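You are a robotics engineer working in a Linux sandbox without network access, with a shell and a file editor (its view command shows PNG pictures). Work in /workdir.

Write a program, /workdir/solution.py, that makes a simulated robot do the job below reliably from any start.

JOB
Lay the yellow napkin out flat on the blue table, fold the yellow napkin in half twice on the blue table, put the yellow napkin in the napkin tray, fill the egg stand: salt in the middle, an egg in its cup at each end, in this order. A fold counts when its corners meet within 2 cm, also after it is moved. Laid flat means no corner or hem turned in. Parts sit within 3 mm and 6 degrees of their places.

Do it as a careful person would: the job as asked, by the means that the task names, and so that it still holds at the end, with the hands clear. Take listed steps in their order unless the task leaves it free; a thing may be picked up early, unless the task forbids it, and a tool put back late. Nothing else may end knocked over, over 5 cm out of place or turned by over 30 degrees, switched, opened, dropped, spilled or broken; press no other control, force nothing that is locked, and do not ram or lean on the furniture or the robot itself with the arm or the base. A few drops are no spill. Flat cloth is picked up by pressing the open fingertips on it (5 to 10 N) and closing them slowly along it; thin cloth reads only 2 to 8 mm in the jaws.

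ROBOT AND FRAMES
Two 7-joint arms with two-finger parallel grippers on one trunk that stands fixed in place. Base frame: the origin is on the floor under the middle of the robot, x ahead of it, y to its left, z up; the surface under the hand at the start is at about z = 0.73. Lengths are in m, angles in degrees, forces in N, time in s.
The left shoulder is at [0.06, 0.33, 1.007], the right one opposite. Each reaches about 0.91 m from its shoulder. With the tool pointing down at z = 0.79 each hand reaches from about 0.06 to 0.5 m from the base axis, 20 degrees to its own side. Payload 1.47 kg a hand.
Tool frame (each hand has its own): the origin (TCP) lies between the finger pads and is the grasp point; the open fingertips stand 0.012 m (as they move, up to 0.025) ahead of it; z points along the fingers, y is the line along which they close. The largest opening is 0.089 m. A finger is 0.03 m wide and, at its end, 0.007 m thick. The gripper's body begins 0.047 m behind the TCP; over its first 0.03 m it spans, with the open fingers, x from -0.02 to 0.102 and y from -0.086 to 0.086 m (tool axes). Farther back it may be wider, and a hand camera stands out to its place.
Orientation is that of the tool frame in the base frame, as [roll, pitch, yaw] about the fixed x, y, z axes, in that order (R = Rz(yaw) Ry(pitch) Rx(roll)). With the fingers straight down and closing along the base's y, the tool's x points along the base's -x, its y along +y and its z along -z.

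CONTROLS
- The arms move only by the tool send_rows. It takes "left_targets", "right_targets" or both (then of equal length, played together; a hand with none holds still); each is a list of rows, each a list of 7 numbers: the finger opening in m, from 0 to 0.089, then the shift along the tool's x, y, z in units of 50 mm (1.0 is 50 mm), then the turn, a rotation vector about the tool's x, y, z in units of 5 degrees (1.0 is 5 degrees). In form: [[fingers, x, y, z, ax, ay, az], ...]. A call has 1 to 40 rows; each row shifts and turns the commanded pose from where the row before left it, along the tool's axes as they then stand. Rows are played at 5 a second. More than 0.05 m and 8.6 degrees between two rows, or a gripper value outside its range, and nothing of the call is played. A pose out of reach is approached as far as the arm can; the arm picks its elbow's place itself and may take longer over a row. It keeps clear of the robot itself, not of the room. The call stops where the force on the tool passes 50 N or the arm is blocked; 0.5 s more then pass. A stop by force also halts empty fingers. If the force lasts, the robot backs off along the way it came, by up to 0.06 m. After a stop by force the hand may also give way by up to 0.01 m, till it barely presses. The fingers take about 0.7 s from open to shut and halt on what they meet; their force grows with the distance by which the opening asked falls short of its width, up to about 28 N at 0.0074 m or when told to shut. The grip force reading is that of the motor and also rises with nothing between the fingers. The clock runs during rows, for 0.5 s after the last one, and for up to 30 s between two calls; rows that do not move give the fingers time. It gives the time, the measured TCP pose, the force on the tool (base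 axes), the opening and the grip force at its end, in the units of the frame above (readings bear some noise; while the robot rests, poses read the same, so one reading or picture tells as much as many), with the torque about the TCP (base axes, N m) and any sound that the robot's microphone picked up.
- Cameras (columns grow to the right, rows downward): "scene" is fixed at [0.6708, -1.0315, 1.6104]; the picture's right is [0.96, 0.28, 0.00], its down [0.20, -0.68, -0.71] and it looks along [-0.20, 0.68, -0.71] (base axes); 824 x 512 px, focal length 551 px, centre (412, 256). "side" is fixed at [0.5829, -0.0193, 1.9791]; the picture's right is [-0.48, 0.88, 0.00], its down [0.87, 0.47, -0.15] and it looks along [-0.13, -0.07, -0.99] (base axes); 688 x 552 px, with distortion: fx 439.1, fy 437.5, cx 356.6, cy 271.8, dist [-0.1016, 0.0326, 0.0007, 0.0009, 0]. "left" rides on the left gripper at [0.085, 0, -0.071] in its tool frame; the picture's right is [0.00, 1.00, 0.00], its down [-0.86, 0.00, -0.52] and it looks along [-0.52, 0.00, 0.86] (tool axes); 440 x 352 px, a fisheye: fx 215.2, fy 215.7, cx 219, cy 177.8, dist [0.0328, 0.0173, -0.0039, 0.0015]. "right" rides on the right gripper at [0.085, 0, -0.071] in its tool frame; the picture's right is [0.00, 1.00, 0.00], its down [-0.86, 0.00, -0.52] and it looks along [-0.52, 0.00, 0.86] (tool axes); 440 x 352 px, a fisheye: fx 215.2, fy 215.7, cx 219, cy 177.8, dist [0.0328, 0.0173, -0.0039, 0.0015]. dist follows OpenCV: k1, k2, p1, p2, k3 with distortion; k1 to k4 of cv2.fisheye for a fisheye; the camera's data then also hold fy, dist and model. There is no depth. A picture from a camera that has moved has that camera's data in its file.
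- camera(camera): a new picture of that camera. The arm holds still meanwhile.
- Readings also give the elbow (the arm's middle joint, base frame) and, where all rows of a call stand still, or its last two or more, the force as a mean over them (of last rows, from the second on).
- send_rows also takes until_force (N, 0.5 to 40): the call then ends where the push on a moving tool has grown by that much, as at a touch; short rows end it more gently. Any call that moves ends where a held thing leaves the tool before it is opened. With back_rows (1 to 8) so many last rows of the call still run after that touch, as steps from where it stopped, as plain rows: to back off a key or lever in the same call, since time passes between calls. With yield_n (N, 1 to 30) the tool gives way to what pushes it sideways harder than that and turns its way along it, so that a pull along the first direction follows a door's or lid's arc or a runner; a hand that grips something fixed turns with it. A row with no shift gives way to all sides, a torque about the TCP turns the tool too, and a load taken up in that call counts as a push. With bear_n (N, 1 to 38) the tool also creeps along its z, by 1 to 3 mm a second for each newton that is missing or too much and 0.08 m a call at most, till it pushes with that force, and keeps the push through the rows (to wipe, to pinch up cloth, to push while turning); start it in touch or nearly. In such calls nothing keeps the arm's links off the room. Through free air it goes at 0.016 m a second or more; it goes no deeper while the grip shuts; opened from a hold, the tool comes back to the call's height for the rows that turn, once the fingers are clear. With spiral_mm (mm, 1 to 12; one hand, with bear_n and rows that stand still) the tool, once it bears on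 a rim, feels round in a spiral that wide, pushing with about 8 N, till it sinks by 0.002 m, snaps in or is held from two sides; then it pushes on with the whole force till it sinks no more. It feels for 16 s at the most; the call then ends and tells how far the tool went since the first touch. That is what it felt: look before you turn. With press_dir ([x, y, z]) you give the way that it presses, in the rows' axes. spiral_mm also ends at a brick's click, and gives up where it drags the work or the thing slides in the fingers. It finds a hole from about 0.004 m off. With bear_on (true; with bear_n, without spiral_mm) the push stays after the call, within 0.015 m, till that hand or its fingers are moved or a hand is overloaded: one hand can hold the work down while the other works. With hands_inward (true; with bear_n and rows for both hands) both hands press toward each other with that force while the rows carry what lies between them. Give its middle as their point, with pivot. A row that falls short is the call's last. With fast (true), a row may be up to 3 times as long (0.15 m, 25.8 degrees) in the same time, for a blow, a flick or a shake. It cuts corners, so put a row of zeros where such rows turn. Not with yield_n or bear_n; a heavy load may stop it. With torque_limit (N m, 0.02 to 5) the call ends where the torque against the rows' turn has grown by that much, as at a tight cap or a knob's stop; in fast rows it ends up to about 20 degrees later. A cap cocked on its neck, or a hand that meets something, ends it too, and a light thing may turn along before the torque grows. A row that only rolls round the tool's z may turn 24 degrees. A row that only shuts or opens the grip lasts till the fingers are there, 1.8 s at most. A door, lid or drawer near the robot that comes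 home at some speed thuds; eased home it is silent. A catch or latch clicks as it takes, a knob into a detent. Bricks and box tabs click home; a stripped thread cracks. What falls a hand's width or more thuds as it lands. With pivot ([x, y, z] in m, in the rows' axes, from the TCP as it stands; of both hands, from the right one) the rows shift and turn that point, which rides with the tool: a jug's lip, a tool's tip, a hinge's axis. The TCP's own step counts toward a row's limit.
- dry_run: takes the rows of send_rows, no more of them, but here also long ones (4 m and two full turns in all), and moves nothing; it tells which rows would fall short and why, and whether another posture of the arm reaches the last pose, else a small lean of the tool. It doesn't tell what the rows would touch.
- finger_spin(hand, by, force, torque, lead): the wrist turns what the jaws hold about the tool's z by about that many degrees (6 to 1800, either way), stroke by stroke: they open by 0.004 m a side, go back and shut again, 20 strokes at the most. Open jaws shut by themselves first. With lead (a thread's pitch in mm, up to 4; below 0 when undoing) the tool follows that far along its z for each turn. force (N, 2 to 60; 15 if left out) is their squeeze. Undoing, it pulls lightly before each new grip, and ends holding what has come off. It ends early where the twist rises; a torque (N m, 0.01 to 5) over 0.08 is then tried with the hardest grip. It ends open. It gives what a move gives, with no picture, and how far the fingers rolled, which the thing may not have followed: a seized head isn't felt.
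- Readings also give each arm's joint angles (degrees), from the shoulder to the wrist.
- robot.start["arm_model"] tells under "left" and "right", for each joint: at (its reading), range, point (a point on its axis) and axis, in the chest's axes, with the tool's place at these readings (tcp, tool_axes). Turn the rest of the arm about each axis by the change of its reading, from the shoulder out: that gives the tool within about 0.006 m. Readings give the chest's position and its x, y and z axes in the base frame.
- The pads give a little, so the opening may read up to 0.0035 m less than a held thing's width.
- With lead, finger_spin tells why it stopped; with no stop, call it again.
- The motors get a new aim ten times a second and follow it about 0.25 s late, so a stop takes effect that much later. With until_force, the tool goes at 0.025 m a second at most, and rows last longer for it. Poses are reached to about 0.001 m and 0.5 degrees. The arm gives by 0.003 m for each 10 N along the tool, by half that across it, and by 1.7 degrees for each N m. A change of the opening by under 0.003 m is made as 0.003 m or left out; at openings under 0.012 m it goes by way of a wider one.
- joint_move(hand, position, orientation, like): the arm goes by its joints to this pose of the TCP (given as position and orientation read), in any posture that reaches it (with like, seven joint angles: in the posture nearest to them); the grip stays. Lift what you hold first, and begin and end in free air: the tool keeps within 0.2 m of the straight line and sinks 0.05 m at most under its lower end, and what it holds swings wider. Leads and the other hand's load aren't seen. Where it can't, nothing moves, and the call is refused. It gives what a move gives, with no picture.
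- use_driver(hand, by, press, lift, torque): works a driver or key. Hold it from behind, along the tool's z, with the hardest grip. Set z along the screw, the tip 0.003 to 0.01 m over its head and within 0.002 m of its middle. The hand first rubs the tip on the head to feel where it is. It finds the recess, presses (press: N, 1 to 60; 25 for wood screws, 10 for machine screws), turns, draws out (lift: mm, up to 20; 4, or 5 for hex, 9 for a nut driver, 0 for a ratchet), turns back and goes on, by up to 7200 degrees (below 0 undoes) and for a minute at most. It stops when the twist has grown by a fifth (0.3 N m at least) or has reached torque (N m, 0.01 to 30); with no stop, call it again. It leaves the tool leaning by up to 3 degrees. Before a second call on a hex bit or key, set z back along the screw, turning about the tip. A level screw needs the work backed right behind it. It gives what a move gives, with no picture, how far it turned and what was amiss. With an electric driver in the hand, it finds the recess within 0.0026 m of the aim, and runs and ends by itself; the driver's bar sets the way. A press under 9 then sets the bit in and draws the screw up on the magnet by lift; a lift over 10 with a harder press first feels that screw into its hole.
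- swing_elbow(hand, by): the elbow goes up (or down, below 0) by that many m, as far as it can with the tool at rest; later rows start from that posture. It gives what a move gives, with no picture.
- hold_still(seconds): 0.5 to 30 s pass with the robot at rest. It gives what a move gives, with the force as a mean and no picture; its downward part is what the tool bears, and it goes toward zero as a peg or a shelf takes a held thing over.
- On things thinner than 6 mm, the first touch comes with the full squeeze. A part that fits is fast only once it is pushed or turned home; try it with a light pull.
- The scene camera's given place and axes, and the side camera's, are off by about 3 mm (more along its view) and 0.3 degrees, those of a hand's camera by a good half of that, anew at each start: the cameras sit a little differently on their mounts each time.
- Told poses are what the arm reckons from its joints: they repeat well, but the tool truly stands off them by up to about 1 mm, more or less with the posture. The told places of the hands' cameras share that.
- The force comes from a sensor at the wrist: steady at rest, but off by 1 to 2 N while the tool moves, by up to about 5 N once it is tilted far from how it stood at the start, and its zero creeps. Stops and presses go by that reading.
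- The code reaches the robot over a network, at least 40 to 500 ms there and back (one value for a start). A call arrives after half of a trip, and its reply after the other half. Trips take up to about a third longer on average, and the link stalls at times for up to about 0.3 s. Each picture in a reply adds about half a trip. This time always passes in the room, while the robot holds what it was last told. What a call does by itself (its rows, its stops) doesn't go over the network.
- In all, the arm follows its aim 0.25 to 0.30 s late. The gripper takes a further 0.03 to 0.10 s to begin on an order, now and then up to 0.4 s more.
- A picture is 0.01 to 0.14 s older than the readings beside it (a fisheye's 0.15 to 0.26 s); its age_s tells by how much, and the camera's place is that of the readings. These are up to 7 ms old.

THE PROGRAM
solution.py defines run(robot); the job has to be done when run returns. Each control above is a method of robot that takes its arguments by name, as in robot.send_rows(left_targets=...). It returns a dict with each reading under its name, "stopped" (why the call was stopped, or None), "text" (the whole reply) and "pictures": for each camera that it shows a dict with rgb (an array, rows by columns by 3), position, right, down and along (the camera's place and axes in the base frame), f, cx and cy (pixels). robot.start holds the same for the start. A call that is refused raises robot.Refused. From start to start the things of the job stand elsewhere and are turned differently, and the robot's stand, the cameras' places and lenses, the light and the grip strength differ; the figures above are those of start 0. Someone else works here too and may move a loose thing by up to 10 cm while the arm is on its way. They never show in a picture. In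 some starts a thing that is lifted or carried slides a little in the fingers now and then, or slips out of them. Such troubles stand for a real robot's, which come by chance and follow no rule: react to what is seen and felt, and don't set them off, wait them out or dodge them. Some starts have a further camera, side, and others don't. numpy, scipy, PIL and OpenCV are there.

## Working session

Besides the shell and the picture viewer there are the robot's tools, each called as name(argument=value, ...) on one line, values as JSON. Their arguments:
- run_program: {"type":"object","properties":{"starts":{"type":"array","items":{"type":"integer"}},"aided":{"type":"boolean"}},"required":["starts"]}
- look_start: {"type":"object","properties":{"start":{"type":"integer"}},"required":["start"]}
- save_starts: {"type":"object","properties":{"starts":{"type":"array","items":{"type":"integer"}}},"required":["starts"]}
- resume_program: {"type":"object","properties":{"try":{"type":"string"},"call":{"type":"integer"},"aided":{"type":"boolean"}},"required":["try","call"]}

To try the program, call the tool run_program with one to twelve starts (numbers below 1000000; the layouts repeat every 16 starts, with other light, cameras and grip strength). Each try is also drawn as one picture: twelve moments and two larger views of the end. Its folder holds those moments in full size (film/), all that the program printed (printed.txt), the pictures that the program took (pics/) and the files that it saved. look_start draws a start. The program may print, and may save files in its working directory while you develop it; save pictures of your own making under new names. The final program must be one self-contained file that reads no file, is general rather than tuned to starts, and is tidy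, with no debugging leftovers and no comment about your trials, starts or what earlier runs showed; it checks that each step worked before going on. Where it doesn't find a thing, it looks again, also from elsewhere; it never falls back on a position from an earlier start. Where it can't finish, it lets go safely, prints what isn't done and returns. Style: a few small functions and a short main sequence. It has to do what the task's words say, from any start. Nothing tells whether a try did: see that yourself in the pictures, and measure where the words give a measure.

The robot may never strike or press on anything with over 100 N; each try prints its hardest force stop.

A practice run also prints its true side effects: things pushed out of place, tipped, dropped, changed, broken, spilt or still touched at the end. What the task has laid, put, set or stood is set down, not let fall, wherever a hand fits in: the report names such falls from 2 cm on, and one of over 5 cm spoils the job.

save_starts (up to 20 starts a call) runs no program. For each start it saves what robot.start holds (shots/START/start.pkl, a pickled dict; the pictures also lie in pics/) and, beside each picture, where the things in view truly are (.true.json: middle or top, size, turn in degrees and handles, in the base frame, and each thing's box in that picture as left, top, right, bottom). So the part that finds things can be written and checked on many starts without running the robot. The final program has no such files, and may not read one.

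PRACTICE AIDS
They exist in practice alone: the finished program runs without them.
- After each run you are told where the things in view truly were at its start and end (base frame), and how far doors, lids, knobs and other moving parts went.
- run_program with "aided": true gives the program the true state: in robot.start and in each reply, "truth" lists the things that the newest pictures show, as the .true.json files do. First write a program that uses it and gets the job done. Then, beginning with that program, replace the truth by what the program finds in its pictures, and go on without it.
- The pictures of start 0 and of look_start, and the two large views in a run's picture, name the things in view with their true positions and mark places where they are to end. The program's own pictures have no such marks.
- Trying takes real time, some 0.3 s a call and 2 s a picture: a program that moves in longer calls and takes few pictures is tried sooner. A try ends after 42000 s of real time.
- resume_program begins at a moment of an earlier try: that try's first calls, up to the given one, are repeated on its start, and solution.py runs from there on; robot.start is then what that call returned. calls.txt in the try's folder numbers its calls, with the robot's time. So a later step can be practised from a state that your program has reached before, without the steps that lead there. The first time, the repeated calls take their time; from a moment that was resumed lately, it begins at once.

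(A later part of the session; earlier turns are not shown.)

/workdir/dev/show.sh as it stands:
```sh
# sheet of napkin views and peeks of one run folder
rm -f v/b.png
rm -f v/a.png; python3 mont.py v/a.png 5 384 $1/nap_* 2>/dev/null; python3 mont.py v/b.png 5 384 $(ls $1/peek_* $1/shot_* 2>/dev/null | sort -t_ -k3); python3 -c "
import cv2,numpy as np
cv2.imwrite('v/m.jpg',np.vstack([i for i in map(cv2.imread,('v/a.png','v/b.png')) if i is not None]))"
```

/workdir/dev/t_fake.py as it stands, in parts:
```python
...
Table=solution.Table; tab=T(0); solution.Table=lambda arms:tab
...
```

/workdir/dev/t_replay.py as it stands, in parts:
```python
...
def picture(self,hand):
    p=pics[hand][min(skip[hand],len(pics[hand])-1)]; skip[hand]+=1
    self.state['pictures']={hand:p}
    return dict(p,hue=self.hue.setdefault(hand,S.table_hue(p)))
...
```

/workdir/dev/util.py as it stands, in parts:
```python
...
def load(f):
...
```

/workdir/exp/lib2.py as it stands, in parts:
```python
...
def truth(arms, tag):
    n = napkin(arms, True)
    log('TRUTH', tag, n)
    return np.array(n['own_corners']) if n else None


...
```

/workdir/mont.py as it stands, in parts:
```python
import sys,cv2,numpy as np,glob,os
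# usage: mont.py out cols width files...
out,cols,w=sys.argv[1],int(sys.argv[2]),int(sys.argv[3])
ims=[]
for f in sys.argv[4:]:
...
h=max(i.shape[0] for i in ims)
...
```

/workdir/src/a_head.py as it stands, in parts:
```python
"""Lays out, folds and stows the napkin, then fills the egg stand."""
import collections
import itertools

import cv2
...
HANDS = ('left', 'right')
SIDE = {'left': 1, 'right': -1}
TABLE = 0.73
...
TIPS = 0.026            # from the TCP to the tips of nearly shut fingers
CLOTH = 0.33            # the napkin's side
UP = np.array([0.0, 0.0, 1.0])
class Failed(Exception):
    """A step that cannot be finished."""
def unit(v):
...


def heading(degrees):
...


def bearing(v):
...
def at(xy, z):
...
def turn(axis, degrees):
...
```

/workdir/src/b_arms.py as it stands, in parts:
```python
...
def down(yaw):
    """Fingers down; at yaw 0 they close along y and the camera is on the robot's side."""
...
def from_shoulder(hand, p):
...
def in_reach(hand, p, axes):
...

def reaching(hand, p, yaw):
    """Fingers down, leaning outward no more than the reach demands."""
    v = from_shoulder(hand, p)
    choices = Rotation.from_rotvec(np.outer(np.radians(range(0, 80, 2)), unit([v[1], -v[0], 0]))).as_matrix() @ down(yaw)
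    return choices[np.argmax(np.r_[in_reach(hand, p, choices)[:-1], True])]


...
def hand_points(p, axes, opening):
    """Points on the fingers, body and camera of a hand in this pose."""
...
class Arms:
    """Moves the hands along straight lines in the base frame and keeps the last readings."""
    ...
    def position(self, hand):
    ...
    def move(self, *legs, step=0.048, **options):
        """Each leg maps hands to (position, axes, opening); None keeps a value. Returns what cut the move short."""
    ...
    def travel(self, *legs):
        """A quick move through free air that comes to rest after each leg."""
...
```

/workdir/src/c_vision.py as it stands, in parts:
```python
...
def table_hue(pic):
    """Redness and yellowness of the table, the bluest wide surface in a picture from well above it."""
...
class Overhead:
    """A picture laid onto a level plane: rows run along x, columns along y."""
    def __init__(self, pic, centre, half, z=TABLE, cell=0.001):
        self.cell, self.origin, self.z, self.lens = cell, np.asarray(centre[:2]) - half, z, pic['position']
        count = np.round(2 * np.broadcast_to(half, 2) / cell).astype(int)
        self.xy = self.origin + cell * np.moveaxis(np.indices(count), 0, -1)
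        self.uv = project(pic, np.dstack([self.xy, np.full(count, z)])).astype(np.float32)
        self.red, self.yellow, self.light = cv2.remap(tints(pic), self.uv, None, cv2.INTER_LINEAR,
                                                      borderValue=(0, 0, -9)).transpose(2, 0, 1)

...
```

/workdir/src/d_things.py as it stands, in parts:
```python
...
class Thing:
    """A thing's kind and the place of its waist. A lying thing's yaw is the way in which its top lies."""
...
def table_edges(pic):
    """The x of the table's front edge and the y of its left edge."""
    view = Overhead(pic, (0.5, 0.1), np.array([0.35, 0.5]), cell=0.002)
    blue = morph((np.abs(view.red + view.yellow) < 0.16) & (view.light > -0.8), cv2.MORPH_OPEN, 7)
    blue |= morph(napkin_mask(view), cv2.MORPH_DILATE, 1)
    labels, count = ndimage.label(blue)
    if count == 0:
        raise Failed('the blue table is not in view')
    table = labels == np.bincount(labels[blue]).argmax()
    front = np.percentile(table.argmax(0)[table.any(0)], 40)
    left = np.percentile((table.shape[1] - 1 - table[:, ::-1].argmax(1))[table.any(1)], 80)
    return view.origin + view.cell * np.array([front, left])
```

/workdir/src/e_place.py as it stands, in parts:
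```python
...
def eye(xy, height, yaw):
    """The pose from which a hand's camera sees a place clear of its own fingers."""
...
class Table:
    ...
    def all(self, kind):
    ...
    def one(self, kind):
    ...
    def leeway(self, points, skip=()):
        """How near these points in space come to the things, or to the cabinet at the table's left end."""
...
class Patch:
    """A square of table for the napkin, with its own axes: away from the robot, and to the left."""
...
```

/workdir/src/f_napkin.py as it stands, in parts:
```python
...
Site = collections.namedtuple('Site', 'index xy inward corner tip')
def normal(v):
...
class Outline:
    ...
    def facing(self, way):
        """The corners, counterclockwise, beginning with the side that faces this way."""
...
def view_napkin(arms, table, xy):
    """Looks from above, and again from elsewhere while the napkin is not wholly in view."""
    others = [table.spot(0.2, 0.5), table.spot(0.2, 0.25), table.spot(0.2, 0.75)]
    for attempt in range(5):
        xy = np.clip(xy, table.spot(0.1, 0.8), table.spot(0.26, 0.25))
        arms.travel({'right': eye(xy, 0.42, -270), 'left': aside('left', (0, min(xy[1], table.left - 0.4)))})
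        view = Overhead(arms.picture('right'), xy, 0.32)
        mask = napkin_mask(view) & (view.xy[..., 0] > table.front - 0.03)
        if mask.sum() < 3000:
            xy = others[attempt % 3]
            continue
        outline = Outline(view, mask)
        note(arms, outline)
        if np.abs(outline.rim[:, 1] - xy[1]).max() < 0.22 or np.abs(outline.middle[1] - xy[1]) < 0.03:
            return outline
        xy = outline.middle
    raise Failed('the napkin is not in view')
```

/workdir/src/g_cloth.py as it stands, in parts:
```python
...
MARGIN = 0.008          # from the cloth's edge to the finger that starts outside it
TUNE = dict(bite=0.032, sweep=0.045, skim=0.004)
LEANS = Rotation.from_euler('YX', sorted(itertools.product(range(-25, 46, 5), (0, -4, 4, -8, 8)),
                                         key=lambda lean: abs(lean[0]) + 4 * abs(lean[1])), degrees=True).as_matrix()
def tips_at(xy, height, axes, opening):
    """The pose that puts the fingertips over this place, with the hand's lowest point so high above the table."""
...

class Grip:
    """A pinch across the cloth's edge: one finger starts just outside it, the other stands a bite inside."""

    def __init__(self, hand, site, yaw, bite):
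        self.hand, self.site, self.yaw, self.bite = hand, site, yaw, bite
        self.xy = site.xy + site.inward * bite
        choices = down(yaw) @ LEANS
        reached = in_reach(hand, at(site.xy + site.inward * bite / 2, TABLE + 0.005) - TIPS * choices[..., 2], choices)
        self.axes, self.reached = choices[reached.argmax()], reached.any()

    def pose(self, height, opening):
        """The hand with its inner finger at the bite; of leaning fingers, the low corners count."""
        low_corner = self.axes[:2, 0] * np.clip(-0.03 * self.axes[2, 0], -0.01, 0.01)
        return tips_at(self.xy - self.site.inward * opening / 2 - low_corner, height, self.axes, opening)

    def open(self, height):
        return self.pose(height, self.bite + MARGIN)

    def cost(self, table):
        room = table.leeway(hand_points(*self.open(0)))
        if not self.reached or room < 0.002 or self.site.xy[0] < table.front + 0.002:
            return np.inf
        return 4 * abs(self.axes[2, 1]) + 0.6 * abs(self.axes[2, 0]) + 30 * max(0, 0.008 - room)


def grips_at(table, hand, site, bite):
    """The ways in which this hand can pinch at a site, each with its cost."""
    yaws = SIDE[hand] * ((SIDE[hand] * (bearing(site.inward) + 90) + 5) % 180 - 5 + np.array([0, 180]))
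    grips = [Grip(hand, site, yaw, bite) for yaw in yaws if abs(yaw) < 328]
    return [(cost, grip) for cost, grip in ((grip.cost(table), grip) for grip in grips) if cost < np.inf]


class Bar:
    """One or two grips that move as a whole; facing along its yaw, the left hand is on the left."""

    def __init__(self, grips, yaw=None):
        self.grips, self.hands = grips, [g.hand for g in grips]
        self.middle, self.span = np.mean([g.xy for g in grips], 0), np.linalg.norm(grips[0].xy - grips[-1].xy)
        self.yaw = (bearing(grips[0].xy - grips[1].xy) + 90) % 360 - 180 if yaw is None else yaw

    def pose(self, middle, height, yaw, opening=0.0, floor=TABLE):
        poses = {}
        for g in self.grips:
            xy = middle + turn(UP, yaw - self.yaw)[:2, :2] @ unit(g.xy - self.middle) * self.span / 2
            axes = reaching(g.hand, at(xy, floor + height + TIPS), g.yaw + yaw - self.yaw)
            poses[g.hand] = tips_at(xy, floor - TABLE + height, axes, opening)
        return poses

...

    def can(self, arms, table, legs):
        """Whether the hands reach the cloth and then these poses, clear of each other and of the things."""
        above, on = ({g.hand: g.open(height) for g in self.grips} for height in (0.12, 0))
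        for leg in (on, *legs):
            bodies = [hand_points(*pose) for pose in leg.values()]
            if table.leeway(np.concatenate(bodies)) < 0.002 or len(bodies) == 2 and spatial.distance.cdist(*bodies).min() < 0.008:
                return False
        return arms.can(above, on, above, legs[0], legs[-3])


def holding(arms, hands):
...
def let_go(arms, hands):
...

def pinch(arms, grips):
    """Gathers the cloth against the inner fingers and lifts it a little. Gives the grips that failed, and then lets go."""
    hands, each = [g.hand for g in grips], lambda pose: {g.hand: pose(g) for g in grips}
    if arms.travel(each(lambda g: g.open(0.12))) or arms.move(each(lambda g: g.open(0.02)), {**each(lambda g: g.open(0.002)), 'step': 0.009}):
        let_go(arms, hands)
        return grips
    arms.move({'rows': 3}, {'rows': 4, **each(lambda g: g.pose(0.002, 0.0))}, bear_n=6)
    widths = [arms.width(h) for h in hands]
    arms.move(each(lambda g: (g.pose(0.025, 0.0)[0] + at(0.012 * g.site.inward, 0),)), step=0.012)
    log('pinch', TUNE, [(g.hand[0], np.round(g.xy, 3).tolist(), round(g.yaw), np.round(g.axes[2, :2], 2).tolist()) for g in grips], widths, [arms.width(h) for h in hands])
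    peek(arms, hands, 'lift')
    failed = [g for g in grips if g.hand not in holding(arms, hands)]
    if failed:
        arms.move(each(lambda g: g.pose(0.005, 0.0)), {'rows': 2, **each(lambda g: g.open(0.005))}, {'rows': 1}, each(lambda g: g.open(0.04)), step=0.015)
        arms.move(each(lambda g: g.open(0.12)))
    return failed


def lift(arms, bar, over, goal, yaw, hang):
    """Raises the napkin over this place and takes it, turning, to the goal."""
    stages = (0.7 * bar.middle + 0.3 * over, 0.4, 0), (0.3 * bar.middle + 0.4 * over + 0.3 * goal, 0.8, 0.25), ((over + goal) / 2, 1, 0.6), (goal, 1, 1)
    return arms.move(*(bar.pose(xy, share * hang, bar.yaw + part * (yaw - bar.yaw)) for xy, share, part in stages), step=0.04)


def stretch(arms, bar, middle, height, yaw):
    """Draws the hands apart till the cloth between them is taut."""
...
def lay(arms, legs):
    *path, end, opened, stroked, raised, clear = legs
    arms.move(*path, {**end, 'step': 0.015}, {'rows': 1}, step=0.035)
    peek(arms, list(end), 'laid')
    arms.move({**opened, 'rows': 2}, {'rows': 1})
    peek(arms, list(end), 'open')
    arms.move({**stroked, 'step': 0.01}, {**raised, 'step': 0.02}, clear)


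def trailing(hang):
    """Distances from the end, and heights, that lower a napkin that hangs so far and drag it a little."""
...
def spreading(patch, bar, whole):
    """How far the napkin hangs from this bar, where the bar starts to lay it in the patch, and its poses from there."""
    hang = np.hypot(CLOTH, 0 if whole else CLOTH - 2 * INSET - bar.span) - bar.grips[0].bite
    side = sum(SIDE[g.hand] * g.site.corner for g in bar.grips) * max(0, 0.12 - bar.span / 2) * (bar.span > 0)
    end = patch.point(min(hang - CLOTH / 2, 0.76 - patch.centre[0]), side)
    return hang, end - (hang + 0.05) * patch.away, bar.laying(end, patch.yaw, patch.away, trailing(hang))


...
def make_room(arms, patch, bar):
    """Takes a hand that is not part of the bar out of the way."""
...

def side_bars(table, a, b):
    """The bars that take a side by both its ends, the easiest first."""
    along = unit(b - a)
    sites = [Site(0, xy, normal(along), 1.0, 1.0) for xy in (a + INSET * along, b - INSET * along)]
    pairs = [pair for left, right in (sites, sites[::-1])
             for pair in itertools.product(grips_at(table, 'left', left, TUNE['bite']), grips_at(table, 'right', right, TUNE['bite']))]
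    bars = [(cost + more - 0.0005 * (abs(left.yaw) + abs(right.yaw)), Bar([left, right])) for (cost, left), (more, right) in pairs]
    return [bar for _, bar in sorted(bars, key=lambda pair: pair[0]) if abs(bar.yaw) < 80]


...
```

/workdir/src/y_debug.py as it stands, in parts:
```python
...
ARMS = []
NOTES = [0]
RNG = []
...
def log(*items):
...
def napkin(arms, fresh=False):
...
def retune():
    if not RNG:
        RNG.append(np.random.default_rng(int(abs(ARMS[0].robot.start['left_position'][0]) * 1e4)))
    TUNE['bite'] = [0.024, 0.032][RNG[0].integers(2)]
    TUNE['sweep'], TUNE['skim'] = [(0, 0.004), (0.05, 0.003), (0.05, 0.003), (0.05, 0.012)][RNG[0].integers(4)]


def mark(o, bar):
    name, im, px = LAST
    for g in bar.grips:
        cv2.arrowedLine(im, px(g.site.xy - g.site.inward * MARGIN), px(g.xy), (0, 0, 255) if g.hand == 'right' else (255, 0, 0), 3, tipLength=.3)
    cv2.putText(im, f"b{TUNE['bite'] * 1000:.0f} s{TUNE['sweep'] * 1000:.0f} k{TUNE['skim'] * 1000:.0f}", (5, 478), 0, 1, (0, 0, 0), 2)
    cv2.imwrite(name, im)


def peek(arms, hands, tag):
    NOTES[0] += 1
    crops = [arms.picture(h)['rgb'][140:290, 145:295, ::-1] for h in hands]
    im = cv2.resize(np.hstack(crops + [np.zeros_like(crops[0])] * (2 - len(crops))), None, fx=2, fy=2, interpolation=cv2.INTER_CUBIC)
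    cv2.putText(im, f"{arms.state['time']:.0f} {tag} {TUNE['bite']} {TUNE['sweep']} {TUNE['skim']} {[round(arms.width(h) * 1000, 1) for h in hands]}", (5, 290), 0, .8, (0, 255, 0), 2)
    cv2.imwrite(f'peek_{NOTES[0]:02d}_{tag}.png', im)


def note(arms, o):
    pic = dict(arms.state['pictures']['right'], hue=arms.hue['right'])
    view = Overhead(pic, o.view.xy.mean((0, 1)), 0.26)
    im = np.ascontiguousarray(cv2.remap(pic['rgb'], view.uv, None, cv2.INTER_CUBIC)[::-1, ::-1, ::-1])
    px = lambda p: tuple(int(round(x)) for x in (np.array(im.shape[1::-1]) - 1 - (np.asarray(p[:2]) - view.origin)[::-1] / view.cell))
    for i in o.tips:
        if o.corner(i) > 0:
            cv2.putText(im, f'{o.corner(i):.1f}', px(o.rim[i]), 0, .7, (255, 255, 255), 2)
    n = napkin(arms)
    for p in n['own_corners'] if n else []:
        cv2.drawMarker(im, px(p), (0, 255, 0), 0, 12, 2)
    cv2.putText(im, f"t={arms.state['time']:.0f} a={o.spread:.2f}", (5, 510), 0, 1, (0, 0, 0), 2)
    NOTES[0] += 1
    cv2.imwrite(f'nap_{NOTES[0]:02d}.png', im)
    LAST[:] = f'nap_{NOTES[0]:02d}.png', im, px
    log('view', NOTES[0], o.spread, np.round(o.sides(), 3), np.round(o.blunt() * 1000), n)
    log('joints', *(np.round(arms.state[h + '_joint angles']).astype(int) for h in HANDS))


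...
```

```bash
cd /workdir; cp -r src bak/025; python3 - <<'E'
s=open('src/b_arms.py').read()
s=s.replace('''def reaching(hand, p, yaw):
    """Fingers down, leaning outward no more than the reach demands."""
    v = from_shoulder(hand, p)
    choices = Rotation.from_rotvec(np.outer(np.radians(range(0, 80, 2)), unit([v[1], -v[0], 0]))).as_matrix() @ down(yaw)
''','''def reaching(hand, p, yaw, lean=np.eye(3)):
    """Fingers down, or with this lean, and leaning outward no more than the reach demands."""
    v = from_shoulder(hand, p)
    choices = Rotation.from_rotvec(np.outer(np.radians(range(0, 80, 2)), unit([v[1], -v[0], 0]))).as_matrix() @ lean @ down(yaw)
''')
s+='''
    def unwind(self):
        """Brings the elbows back over the table where the shoulders have wound round."""
        for hand in HANDS:
            joints = self.state[hand + '_joint angles']
            if abs(joints[0]) > 90:
                like = [-SIDE[hand] * bearing(from_shoulder(hand, self.position(hand))), 10, 0, joints[3], 0, *joints[5:]]
                with contextlib.suppress(self.robot.Refused):
                    self.state.update(self.robot.joint_move(hand=hand, position=self.state[hand + '_position'],
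                                                            orientation=self.state[hand + '_orientation'], like=like))
                log('UNWOUND', hand, np.round(joints), np.round(self.state[hand + '_joint angles']))
'''
open('src/b_arms.py','w').write(s)
s=open('src/a_head.py').read()
s=s.replace("import collections\n","import collections\nimport contextlib\n")
open('src/a_head.py','w').write(s)
s=open('src/d_things.py').read()
s=s.replace("return view.origin + view.cell * np.array([front, left])","return view.origin + view.cell * np.array([front + 3, left])")
open('src/d_things.py','w').write(s)
s=open('src/f_napkin.py').read()
s=s.replace("""        view = Overhead(arms.picture('right'), xy, 0.32)
""","""        view = Overhead(arms.picture('right'), xy, 0.32)
        arms.unwind()
""")
open('src/f_napkin.py','w').write(s)

s=open('src/g_cloth.py').read()
s=s[:s.index("\n\ndef side_bars")]
old=s[s.index("class Grip:"):s.index("class Bar:")]
new='''class Grip:
    """A pinch across the cloth's edge: one finger starts just outside it, the other stands a bite inside."""

    def __init__(self, hand, site, yaw, bite):
        self.hand, self.site, self.yaw, self.bite = hand, site, yaw, bite
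        self.opening, self.start, self.xy = self.layout()
        choices = down(yaw) @ LEANS
        reached = in_reach(hand, at(self.start, TABLE + 0.005) - TIPS * choices[..., 2], choices)
        self.axes, self.reached = choices[reached.argmax()], reached.any()

    def layout(self):
        """The opening with which the fingers come down, their middle then, and the place where they meet."""
        return self.bite + MARGIN, self.site.xy + self.site.inward * (self.bite - MARGIN) / 2, self.site.xy + self.site.inward * self.bite

    def pose(self, xy, height, opening):
        """The hand over this place; of leaning fingers, the low corners count."""
        return tips_at(xy - self.axes[:2, 0] * np.clip(-0.03 * self.axes[2, 0], -0.01, 0.01), height, self.axes, opening)

    def open(self, height):
        return self.pose(self.start, height, self.opening)

    def shut(self, height):
        return self.pose(self.xy, height, 0.0)

    def cost(self, table):
        room = table.leeway(hand_points(*self.open(0)))
        if not self.reached or room < 0.002 or self.site.xy[0] < table.front - 0.002:
            return np.inf
        return 4 * abs(self.axes[2, 1]) + 0.6 * abs(self.axes[2, 0]) + 30 * max(0, 0.008 - room)


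class Pleat(Grip):
    """A pinch with both fingers on the cloth, which gathers a bite from either side."""

    def layout(self):
        return 2 * self.bite, self.site.xy, self.site.xy


def grips_at(table, hand, site, bite, kind=Grip):
    """The ways in which this hand can pinch at a site, each with its cost."""
    yaws = SIDE[hand] * ((SIDE[hand] * (bearing(site.inward) + 90) + 5) % 180 - 5 + np.array([0, 180]))
    grips = [kind(hand, site, yaw, bite) for yaw in yaws if abs(yaw) < 328]
    return [(cost, grip) for cost, grip in ((grip.cost(table), grip) for grip in grips) if cost < np.inf]


'''
s=s.replace(old,new)
old=s[s.index("    def pose(self, middle, height, yaw"):s.index("    def can(self, arms, table, legs)")]
new='''    def pose(self, middle, height, yaw, opening=0.0, lean=np.eye(3)):
        poses = {}
        for g in self.grips:
            xy = middle + turn(UP, yaw - self.yaw)[:2, :2] @ unit(g.xy - self.middle) * self.span / 2
            axes = reaching(g.hand, at(xy, TABLE + height) + lean @ UP * TIPS, g.yaw + yaw - self.yaw, lean)
            poses[g.hand] = tips_at(xy, height, axes, opening)
        return poses

    def can_turn(self, yaw):
        return all(-8 < SIDE[g.hand] * (g.yaw + yaw - self.yaw) < 328 for g in self.grips)

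    def laying(self, end, yaw, way, path, release, floor=0.0):
        """Poses that lead along this way to the end and let go there."""
        degrees, opening, *leaving = release
        lean = turn(at(normal(way), 0), degrees)
        return [self.pose(end - back * way, floor + height, yaw, width, lean)
                for steps, width in (((*path, (0, 0.005)), 0.0), (leaving, opening)) for back, height in steps]

'''
s=s.replace(old,new)
s=s.replace("TUNE = dict(bite=0.032, sweep=0.045, skim=0.004)\n",'''TUNE = dict(bite=0.032, slow=True)
# Ways to let go: the hand's lean, its opening, and its distances from the end and heights as it leaves.
STROKE = 0, 0.03, (-0.013, 0.003), (-0.05, 0.003), (-0.05, 0.04), (-0.05, 0.11)
DRAW = 35, 0.02, (0, 0.005), (-0.02, 0.035), (-0.04, 0.07), (-0.04, 0.11)
''')
old=s[s.index("def pinch("):s.index("def lift(")]
new='''def pinch(arms, grips):
    """Gathers the cloth between the fingers and lifts it a little. Gives the grips that failed, and then lets go."""
    hands, each = [g.hand for g in grips], lambda pose: {g.hand: pose(g) for g in grips}
    if arms.travel(each(lambda g: g.open(0.12))) or arms.move(each(lambda g: g.open(0.02)), {**each(lambda g: g.open(0.003)), 'step': 0.009}):
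        let_go(arms, hands)
        return grips
    if TUNE['slow']:
        arms.move({'rows': 6, **each(lambda g: ())}, bear_n=10)
        arms.move({'rows': round(grips[0].opening / 0.005),
                   **each(lambda g: (arms.position(g.hand) + at(g.xy - g.start, 0), None, 0.0))}, bear_n=10)
    else:
        arms.move({'rows': 3}, {'rows': 4, **each(lambda g: g.shut(0.003))}, bear_n=6)
    widths = np.array([arms.width(h) for h in hands])
    arms.move(each(lambda g: (g.shut(0.025)[0] + at(g.xy - g.start, 0) * 0.6,)), step=0.012)
    log('pinch', TUNE, [(g.hand[0], np.round(g.xy, 3).tolist(), round(g.yaw), np.round(g.axes[2, :2], 2).tolist()) for g in grips], widths, np.array([arms.width(h) for h in hands]))
    peek(arms, hands, 'lift')
    failed = [g for g in grips if g.hand not in holding(arms, hands)]
    if failed:
        arms.move(each(lambda g: g.shut(0.004)), step=0.015)
        arms.move({'rows': 2}, {'rows': 5, **each(lambda g: g.open(0.002))}, bear_n=5)
        arms.move({**each(lambda g: g.open(0.04)), 'step': 0.02}, each(lambda g: g.open(0.12)))
    return failed


'''
s=s.replace(old,new)
s=s.replace("bar.laying(end, patch.yaw, patch.away, trailing(hang))","bar.laying(end, patch.yaw, patch.away, trailing(hang), STROKE)")
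s=s.replace("""    peek(arms, list(end), 'laid')
""","""    peek(arms, list(end), 'laid')
    truth(arms, 'laid')
""")
open('src/g_cloth.py','w').write(s)

open('src/h_fold.py','w').write('''

# ---------------------------------------------------------------- folding and stowing

def mid_bars(table, a, b, bite):
    """The bars that pleat the napkin near both ends of the line from a to b, the easiest first."""
    along, bars = unit(b - a), []
    for inset in (0.025, 0.031, 0.04):
        sites = [Site(0, xy, normal(along), 0.0, 0.0) for xy in (a + inset * along, b - inset * along)]
        for left, right in (sites, sites[::-1]):
            pairs = itertools.product(grips_at(table, 'left', left, bite, Pleat), grips_at(table, 'right', right, bite, Pleat))
            bars += [(cost + more + 30 * inset - 0.0005 * (abs(g.yaw) + abs(h.yaw)), Bar([g, h])) for (cost, g), (more, h) in pairs]
    return [bar for _, bar in sorted(bars, key=lambda pair: pair[0]) if abs(bar.yaw) < 125]


def halve(arms, table, patch, outline, ways, bite, releases):
    """Lifts the napkin by its middle line, so that it hangs in two halves, and trails it down one of these ways."""
    a, b, c, d = outline.facing(ways[0])
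    hang = np.linalg.norm(c + d - a - b) / 4 - bite
    for bar, release, way in itertools.product(mid_bars(table, (a + d) / 2, (b + c) / 2, bite), releases, ways):
        yaw, end = patch.yaw + 90 * round((bar.yaw - patch.yaw) / 90), patch.centre + way * (hang - bite) / 2
        legs = bar.laying(end, yaw, way, trailing(hang), release)
        if bar.can_turn(yaw) and bar.can(arms, table, legs):
            mark(outline, bar)
            log('HALVE', round(bar.yaw), way, release[:2], bar.span, hang)
            if pinch(arms, bar.grips):
                return False
            arms.move(bar.pose(bar.middle, hang + 0.025, bar.yaw), step=0.02)
            truth(arms, 'up')
            arms.move(bar.pose(end - (hang + 0.05) * way, hang + 0.025, yaw), {'rows': 2}, step=0.025)
            lay(arms, legs)
            return True
    raise Failed('there is no room to fold the napkin')


def stow(arms, table, patch, outline, releases):
    """Lifts the folded napkin by the middle of its crease and trails it down in the tray."""
    tray, (a, b, c, d) = table.one('tray'), outline.facing(-patch.away)
    site, hang = Site(0, (a + b) / 2, normal(unit(b - a)), 0.0, 0.0), CLOTH / 2 - 0.033
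    bite = np.clip(np.linalg.norm(c + d - a - b) / 2 - hang, 0.018, 0.035)
    yaw = (tray.yaw + 45) % 90 - 45
    way = -heading(yaw)
    end = tray.xy + way * (hang - CLOTH / 4)
    path = (hang + 0.08, hang + 0.04), (hang + 0.025, hang + 0.005), (hang - 0.04, hang - 0.045), (0.03, 0.03)
    for (_, grip), release in itertools.product(sorted(grips_at(table, 'right', site, bite), key=lambda pair: pair[0]), releases):
        bar = Bar([grip], bearing(site.inward))
        legs = bar.laying(end, yaw, way, path, release, 0.006)
        if bar.can_turn(yaw) and bar.can(arms, table, legs):
            mark(outline, bar)
            log('STOW', bite, release[:2])
            make_room(arms, patch, bar)
            if pinch(arms, [grip]):
                return False
            arms.move(bar.pose(0.7 * bar.middle + 0.3 * outline.middle, 0.08, bar.yaw), bar.pose(outline.middle, hang + 0.06, bar.yaw),
                      legs[0], {'rows': 2}, step=0.025)
            truth(arms, 'carried')
            lay(arms, legs)
            return True
    raise Failed('there is no room to lay the napkin in the tray')
''')

s=open('src/y_debug.py').read()
s=s.replace('''f"b{TUNE['bite'] * 1000:.0f} s{TUNE['sweep'] * 1000:.0f} k{TUNE['skim'] * 1000:.0f}"''','''str(list(TUNE.values()))''')
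s=s.replace(''' {TUNE['bite']} {TUNE['sweep']} {TUNE['skim']} ''',' ')
s=s.replace("cv2.arrowedLine(im, px(g.site.xy - g.site.inward * MARGIN), px(g.xy)","cv2.arrowedLine(im, px(g.start - g.site.inward * g.opening / 2), px(g.start + g.site.inward * g.opening / 2)")
old=s[s.index("    TUNE['bite'] = "):s.index("def mark")]
s=s.replace(old,'''    TUNE['slow'] = bool(RNG[0].integers(2))


def truth(arms, tag):
    n = napkin(arms, True)
    if n:
        c = np.array(n['own_corners'])
        log('TRUTH', tag, 'apart', round(1000 * spatial.distance.pdist(c).max()), n)
        return c


def shot(arms, hand, tag):
    NOTES[0] += 1
    im = cv2.resize(arms.picture(hand)['rgb'][20:290, 70:370, ::-1], None, fx=2, fy=2, interpolation=cv2.INTER_CUBIC)
    cv2.imwrite(f'shot_{NOTES[0]:02d}_{tag}.png', im)


''')
s=s.replace("    pic = dict(arms.state['pictures']['right'], hue=arms.hue['right'])\n","    pic = o.view.pic\n")
s=s.replace("    n = napkin(arms)\n","    n = napkin(arms, True)\n")
open('src/y_debug.py','w').write(s)
s=open('src/c_vision.py').read()
s=s.replace("        count = np.round(2 * np.broadcast_to(half, 2) / cell).astype(int)\n","        self.pic = pic  # debug\n        count = np.round(2 * np.broadcast_to(half, 2) / cell).astype(int)\n")
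open('src/c_vision.py','w').write(s)
E
cat x.sh build.sh dev/t_replay.py dev/t_fake.py dev/fake.py
cat > exp/lib3.py <<'E'


def start(robot):
    """no survey; layout 12"""
    arms = Arms(robot)
    ARMS.append(arms)
    table = Table.__new__(Table)
    table.front, table.left = 0.42, 0.445
    table.things = [Thing('tray', (0.678, -0.331), -109), Thing('stand', (0.715, 0.27), 90), Thing('holder', (0.5, 0.27), 90),
                    Thing('salt', (0.603, 0.241)), Thing('egg', (0.442, 0.225))]
    arms.hue['right'] = table_hue(robot.start['pictures']['right'])
    return arms, table, Patch((0.605, -0.02), 0)


def run(robot):
    try:
        main(*start(robot))
    except Exception:
        import traceback
        log(*traceback.format_exc().split('\n')[-8:])
E
cat > exp/e26.py <<'E'


def main(arms, table, patch):
    outline = view_napkin(arms, table, patch.centre)
    halve(arms, table, patch, outline, (patch.left, -patch.left), 0.02, [STROKE])
    outline = view_napkin(arms, table, patch.centre)
    halve(arms, table, patch, outline, (-patch.away,), 0.03, [DRAW, STROKE])
    outline = view_napkin(arms, table, patch.centre)
    stow(arms, table, patch, outline, [DRAW])
    outline = view_napkin(arms, table, table.one('tray').xy)
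E
```

```text
cat src/[a-y]_*.py "$@" > solution.py; python3 -c "import solution"
cd /workdir; cat src/[a-z]_*.py > solution.py; python3 -c "import solution"
"""runs solution.run offline on the hand pictures of a run folder"""
import sys,os,time,glob
sys.path[:0]=['/workdir','/workdir/dev']
os.makedirs('/tmp/fk',exist_ok=True); d=os.path.abspath(sys.argv[1]); os.chdir('/tmp/fk'); os.system('rm -f /tmp/fk/*')
from fake import Fake
from util import load
import solution as S
pics={h:[load(f) for f in sorted(glob.glob(d+f'/pics/*_{h}.png'))] for h in S.HANDS}
skip={'left':int(sys.argv[2]),'right':int(sys.argv[3])}
def picture(self,hand):
    p=pics[hand][min(skip[hand],len(pics[hand])-1)]; skip[hand]+=1
    self.state['pictures']={hand:p}
    return dict(p,hue=self.hue.setdefault(hand,S.table_hue(p)))
S.Arms.picture=picture; S.peek=S.shot=lambda *a:0
S.run(Fake(0,pics['right']))
os.system("sed 's/own=.*//' log.txt | cut -c1-250 | tail -30")
import sys,os,time,glob
sys.path.insert(0,'/workdir'); sys.path.insert(0,'/workdir/dev')
os.makedirs('/tmp/fk',exist_ok=True); os.chdir('/tmp/fk'); os.system('rm -f /tmp/fk/*')
from fake import Fake
from util import load
from synth import paint
import solution
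fs=[load(f) for f in sorted(glob.glob('/workdir/runs/005_start0/pics/*_right.png'))[2:]]
pics=([] if os.environ.get("FLAT") else [fs[0],fs[2]])+[paint(fs[2],(.453,-.188),(.324,.33),3),paint(fs[2],(.535,-.188),(.165,.33),3),paint(fs[2],(.453,-.188),(.33,.165),3),paint(fs[2],(.535,-.188),(.165,.167),3),paint(fs[2],(.43,-.45),(.165,.167),3)]
solution.calibrate=solution.clear_patch=lambda *a:0
import t_room
def T(arms):
    t=t_room.table(0); t.things=[x for x in t.things if x.kind in solution.BLOCKS or x.xy[1]>.1]; return t
Table=solution.Table; tab=T(0); solution.Table=lambda arms:tab
t=time.time()
try: solution.run(Fake(0,pics))
finally: print(time.time()-t); os.system("sed 's/own=.*//' log.txt | cut -c1-250 | tail -%s"%(sys.argv[1] if len(sys.argv)>1 else 30))
"""kinematic stand-in for syntax checks; napkin views come from a list of pictures"""
import numpy as np,pickle,sys
from scipy.spatial.transform import Rotation as R
from util import truth,load
class Fake:
    class Refused(Exception): pass
    def __init__(s,i,pics=None):
        s.start=pickle.load(open(f'/workdir/shots/{i}/start.pkl','rb')); s.start['truth']=truth(i); s.r=dict(s.start); s.pics=pics or []
    def play(s,k,r):
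        n=0; f=3 if k.get('fast') else 1
        for h in('left','right'):
            rows=k.get(h+'_targets')
            if not rows: continue
            assert len(rows)<=40; n=len(rows)
            p=np.array(r[h+'_position']); A=R.from_euler('xyz',r[h+'_orientation'],degrees=True)
            for w in rows:
                assert np.linalg.norm(w[1:4])<=f*1.0001 and np.linalg.norm(w[4:])*5<=f*8.6 and 0<=w[0]<=.089,w
                p=p+A.apply(np.array(w[1:4])*.05); A=A*R.from_rotvec(np.array(w[4:])*5,degrees=True)
            r[h+'_position']=p.tolist(); r[h+'_orientation']=A.as_euler('xyz',degrees=True).tolist(); r[h+'_width']=max(.002,w[0])
        r['time']+=.2*n+.6
    def send_rows(s,**k):
        s.play(k,s.r); return dict(s.r)
    def dry_run(s,**k):
        s.play(dict(k,fast=True),dict(s.r)); return dict(text='every row is in reach')
    def camera(s,camera):
        s.r['time']+=.4
        napkin=camera=='right' and s.pics and abs(s.r['right_position'][2]-1.079)<.003
        r=dict(s.r); r['pictures']={camera:s.pics.pop(0) if napkin else dict(s.start['pictures'][camera])}; return r
```

```bash
cd /workdir; sh x.sh exp/lib3.py exp/e26.py; rm -rf /tmp/rp; mkdir -p /tmp/rp/pics; ls runs/017_start12/pics/*right.png | head -3; ls runs/024_start12/pics/*right.png; python3 - <<'E'
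import glob,json,shutil
k=0
for d,pick in (('017',[0]),('024',[0,1,1])):
    fs=[f for f in sorted(glob.glob(f'/workdir/runs/{d}_start12/pics/*_right.png')) if json.load(open(f[:-4]+'.json'))['position'][2]>1.13 and not f.split('/')[-1].startswith('000')]
    print(fs)
    for i in pick:
        for e in ('.png','.json'): shutil.copy(fs[i][:-4]+e,f'/tmp/rp/pics/{k:03d}_right{e}')
        k+=1
E
python3 dev/t_replay.py /tmp/rp 0 0
```

```text
runs/017_start12/pics/077_right.png
runs/017_start12/pics/083_right.png
runs/017_start12/pics/086_right.png
runs/024_start12/pics/113_right.png
runs/024_start12/pics/118_right.png
runs/024_start12/pics/124_right.png
runs/024_start12/pics/132_right.png
runs/024_start12/pics/136_right.png
runs/024_start12/pics/143_right.png
runs/024_start12/pics/146_right.png
runs/024_start12/pics/149_right.png
runs/024_start12/pics/150_right.png
['/workdir/runs/017_start12/pics/077_right.png', '/workdir/runs/017_start12/pics/083_right.png', '/workdir/runs/017_start12/pics/086_right.png', '/workdir/runs/017_start12/pics/134_right.png', '/workdir/runs/017_start12/pics/151_right.png']
['/workdir/runs/024_start12/pics/124_right.png', '/workdir/runs/024_start12/pics/149_right.png', '/workdir/runs/024_start12/pics/150_right.png']
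   4.0 view 1 1.004 [0.333, 0.323, 0.327, 0.34] [7.0, 2.0, 3.0, 4.0] 
   4.0 joints [33, -9, 8, 110, 1, 79, -140] [58, -43, -33, 127, -22, 90, -147]
   4.0 HALVE 92 [0.0, 1.0] (0, 0.03) 0.282 0.145
  12.6 pinch {'bite': 0.032, 'slow': True} [('l', [0.444, -0.03], 182, [0.0, 0.0]), ('r', [0.725, -0.019], -178, [0.17, 0.0])] [0.002, 0.002] [0.002, 0.002]
  15.2 TRUTH up apart 174 
  21.0 TRUTH laid apart 174 
  26.8 view 2 0.504 [0.159, 0.34, 0.167, 0.332] [1.0, 5.0, 4.0, 3.0] 
  26.8 joints [33, -9, 8, 110, 1, 79, -140] [58, -43, -33, 127, -22, 90, -147]
  26.8 HALVE 0 [-1.0, -0.0] (35, 0.02) 0.113 0.138
  36.2 pinch {'bite': 0.032, 'slow': True} [('l', [0.602, 0.051], 270, [0.0, 0.0]), ('r', [0.601, -0.062], -270, [0.0, 0.0])] [0.002, 0.002] [0.002, 0.002]
  38.6 TRUTH up apart 174 
  44.8 TRUTH laid apart 174 
  50.4 view 3 0.269 [0.188, 0.177, 0.167, 0.162] [15.0, 19.0, 5.0, 1.0] 
  50.4 joints [33, -9, 8, 110, 1, 79, -140] [58, -43, -33, 127, -22, 90, -147]
  50.4 STOW 0.035 (35, 0.02)
  61.8 pinch {'bite': 0.032, 'slow': True} [('r', [0.536, -0.012], -87, [0.0, 0.0])] [0.002] [0.002]
  68.4 TRUTH carried apart 174 
  72.0 TRUTH laid apart 174 
  78.4 view 4 0.133 [0.095, 0.17, 0.077, 0.175] [1.0, 19.0, 4.0, 5.0] 
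  78.4 joints [33, -9, 8, 110, 1, 79, -140] [58, -43, -33, 127, -22, 90, -147]
  80.6 view 5 0.269 [0.188, 0.177, 0.167, 0.162] [15.0, 19.0, 5.0, 0.0] 
  80.6 joints [33, -9, 8, 110, 1, 79, -140] [58, -43, -33, 127, -22, 90, -147]
```

resume_program(try="014_start12", call=61, aided=true)

```text
start 12: the program ran to its end; ended at 201 s after 70 calls; force stops 0; side effects: none; picture: runs/026_start12/film.png
truly, at the start (base frame, m): yellow napkin middle [0.696, -0.058, 0.748], its own corners [[0.765, -0.05, 0.731], [0.751, -0.138, 0.738], [0.677, -0.128, 0.738], [0.694, 0.047, 0.731]], 20% lying open; blue table top [0.701, -0.065, 0.73], turned -90.0 degrees; tray top [0.678, -0.331, 0.736], turned -109.0 degrees; egg cup middle [0.597, 0.397, 0.753], turned 177.0 degrees; boiled egg middle [0.516, 0.381, 0.758], turned -133.0 degrees; egg cup middle [0.755, 0.12, 0.753], turned 128.0 degrees; boiled egg middle [0.442, 0.225, 0.758], turned -25.0 degrees; salt shaker middle [0.603, 0.241, 0.76], turned 26.0 degrees; pulp egg holder middle [0.5, 0.27, 0.74], turned -90.0 degrees; napkin tray middle [0.678, -0.331, 0.744], turned -109.0 degrees
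truly, at the end (base frame, m): yellow napkin middle [0.72, -0.307, 0.752], its own corners [[0.825, -0.285, 0.731], [0.746, -0.38, 0.738], [0.736, -0.441, 0.737], [0.684, -0.214, 0.748]], 33% lying open; blue table top [0.701, -0.065, 0.73], turned -90.0 degrees; tray top [0.678, -0.331, 0.736], turned -109.0 degrees; egg cup middle [0.597, 0.397, 0.753], turned 177.0 degrees; boiled egg middle [0.516, 0.381, 0.758], turned -133.0 degrees; egg cup middle [0.616, 0.319, 0.753], turned 98.0 degrees; boiled egg middle [0.442, 0.225, 0.758], turned -25.0 degrees; salt shaker middle [0.603, 0.241, 0.76], turned 26.0 degrees; napkin tray middle [0.678, -0.331, 0.744], turned -109.0 degrees; terrace window handle middle [0.925, -0.378, 1.349], turned to 0.0 degrees (shut 0.0, open 90.0)
truly, parts that move: terrace window handle turns from 0 (shut) to 90 (open) degrees: 0 at the start, 0 to 0 on the way, 0 at the end
```

```bash
cd /workdir; grep -v -e CANNOT -e joints -e UNW runs/026_start12/log.txt | cut -c1-240; sh dev/show.sh runs/026_start12 2>/dev/null
```

```text
 107.1 view 1 1.000 [0.332, 0.323, 0.325, 0.338] [8.0, 2.0, 4.0, 4.0] own=[[0.75, 0.144, 0.742], [0.752, -0.188, 0.738], [0.428, -0.199, 0.736], [0.422, 0.13, 0.731]] top=0.753 open=0.94
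 107.1 HALVE -88 [0.0, 1.0] (0, 0.03) 0.280 0.144
 118.6 pinch {'bite': 0.032, 'slow': True} [('l', [0.725, -0.018], 182, [0.26, 0.0]), ('r', [0.444, -0.03], -178, [0.0, 0.0])] [0.0021, 0.0021] [0.0021, 0.0021]
 121.3 TRUTH up apart 348 own=[[0.762, 0.009, 0.782], [0.744, -0.051, 0.759], [0.419, -0.042, 0.75], [0.437, -0.016, 0.751]] top=0.925 open=0.11
 126.8 TRUTH laid apart 354 own=[[0.792, -0.077, 0.731], [0.769, -0.105, 0.737], [0.439, -0.107, 0.742], [0.456, -0.101, 0.733]] top=0.758 open=0.49
 133.7 view 5 0.488 [0.158, 0.352, 0.157, 0.331] [4.0, 9.0, 12.0, 2.0] own=[[0.791, -0.078, 0.731], [0.773, -0.087, 0.735], [0.443, -0.106, 0.742], [0.458, -0.103, 0.733]] top=0.75 open=0.5
 133.7 HALVE 5 [-1.0, -0.0] (35, 0.02) 0.107 0.141
 149.9 pinch {'bite': 0.032, 'slow': True} [('l', [0.605, 0.032], 275, [0.0, 0.0]), ('r', [0.614, -0.075], -265, [0.0, 0.0])] [0.004, 0.0105] [0.0032, 0.0101]
 152.6 TRUTH up apart 66 own=[[0.607, -0.056, 0.731], [0.631, -0.088, 0.76], [0.566, -0.081, 0.751], [0.603, -0.043, 0.731]] top=0.923 open=0.09
 158.8 TRUTH laid apart 64 own=[[0.707, -0.035, 0.731], [0.687, -0.09, 0.732], [0.693, -0.087, 0.731], [0.712, -0.031, 0.731]] top=0.76 open=0.25
 170.4 view 9 0.265 [0.159, 0.184, 0.162, 0.191] [10.0, 5.0, 19.0, 20.0] own=[[0.707, -0.034, 0.731], [0.689, -0.09, 0.732], [0.693, -0.087, 0.731], [0.712, -0.031, 0.731]] top=0.756 open=0.27
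 170.4 STOW 0.035 (35, 0.02)
 183.2 pinch {'bite': 0.032, 'slow': True} [('r', [0.557, -0.021], -86, [0.0, 0.0])] [0.0036] [0.0021]
 189.5 TRUTH carried apart 256 own=[[0.837, -0.285, 0.731], [0.86, -0.408, 0.791], [0.822, -0.451, 0.762], [0.715, -0.218, 0.759]] top=0.928 open=0.22
 193.0 TRUTH laid apart 232 own=[[0.825, -0.285, 0.731], [0.745, -0.38, 0.738], [0.736, -0.44, 0.737], [0.684, -0.214, 0.748]] top=0.782 open=0.32
 200.0 view 13 0.371 [0.197, 0.25, 0.236, 0.26] [77.0, 1.0, 73.0, 1.0] own=[[0.825, -0.285, 0.731], [0.746, -0.38, 0.738], [0.736, -0.441, 0.737], [0.684, -0.214, 0.748]] top=0.782 open=0.33
```

View /workdir/v/m.jpg

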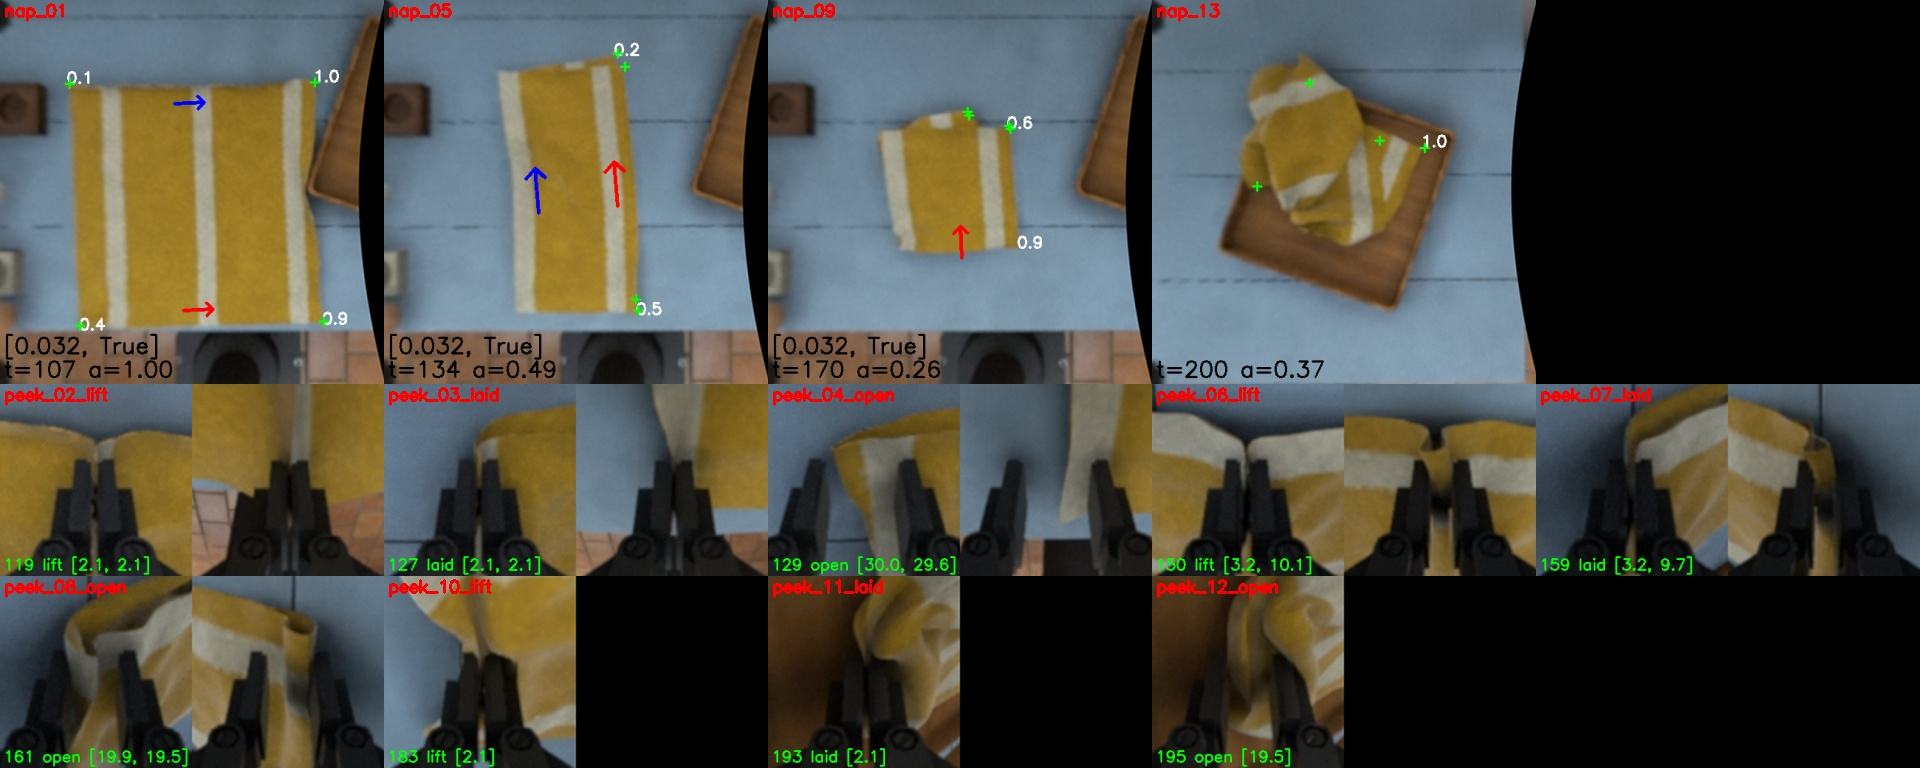

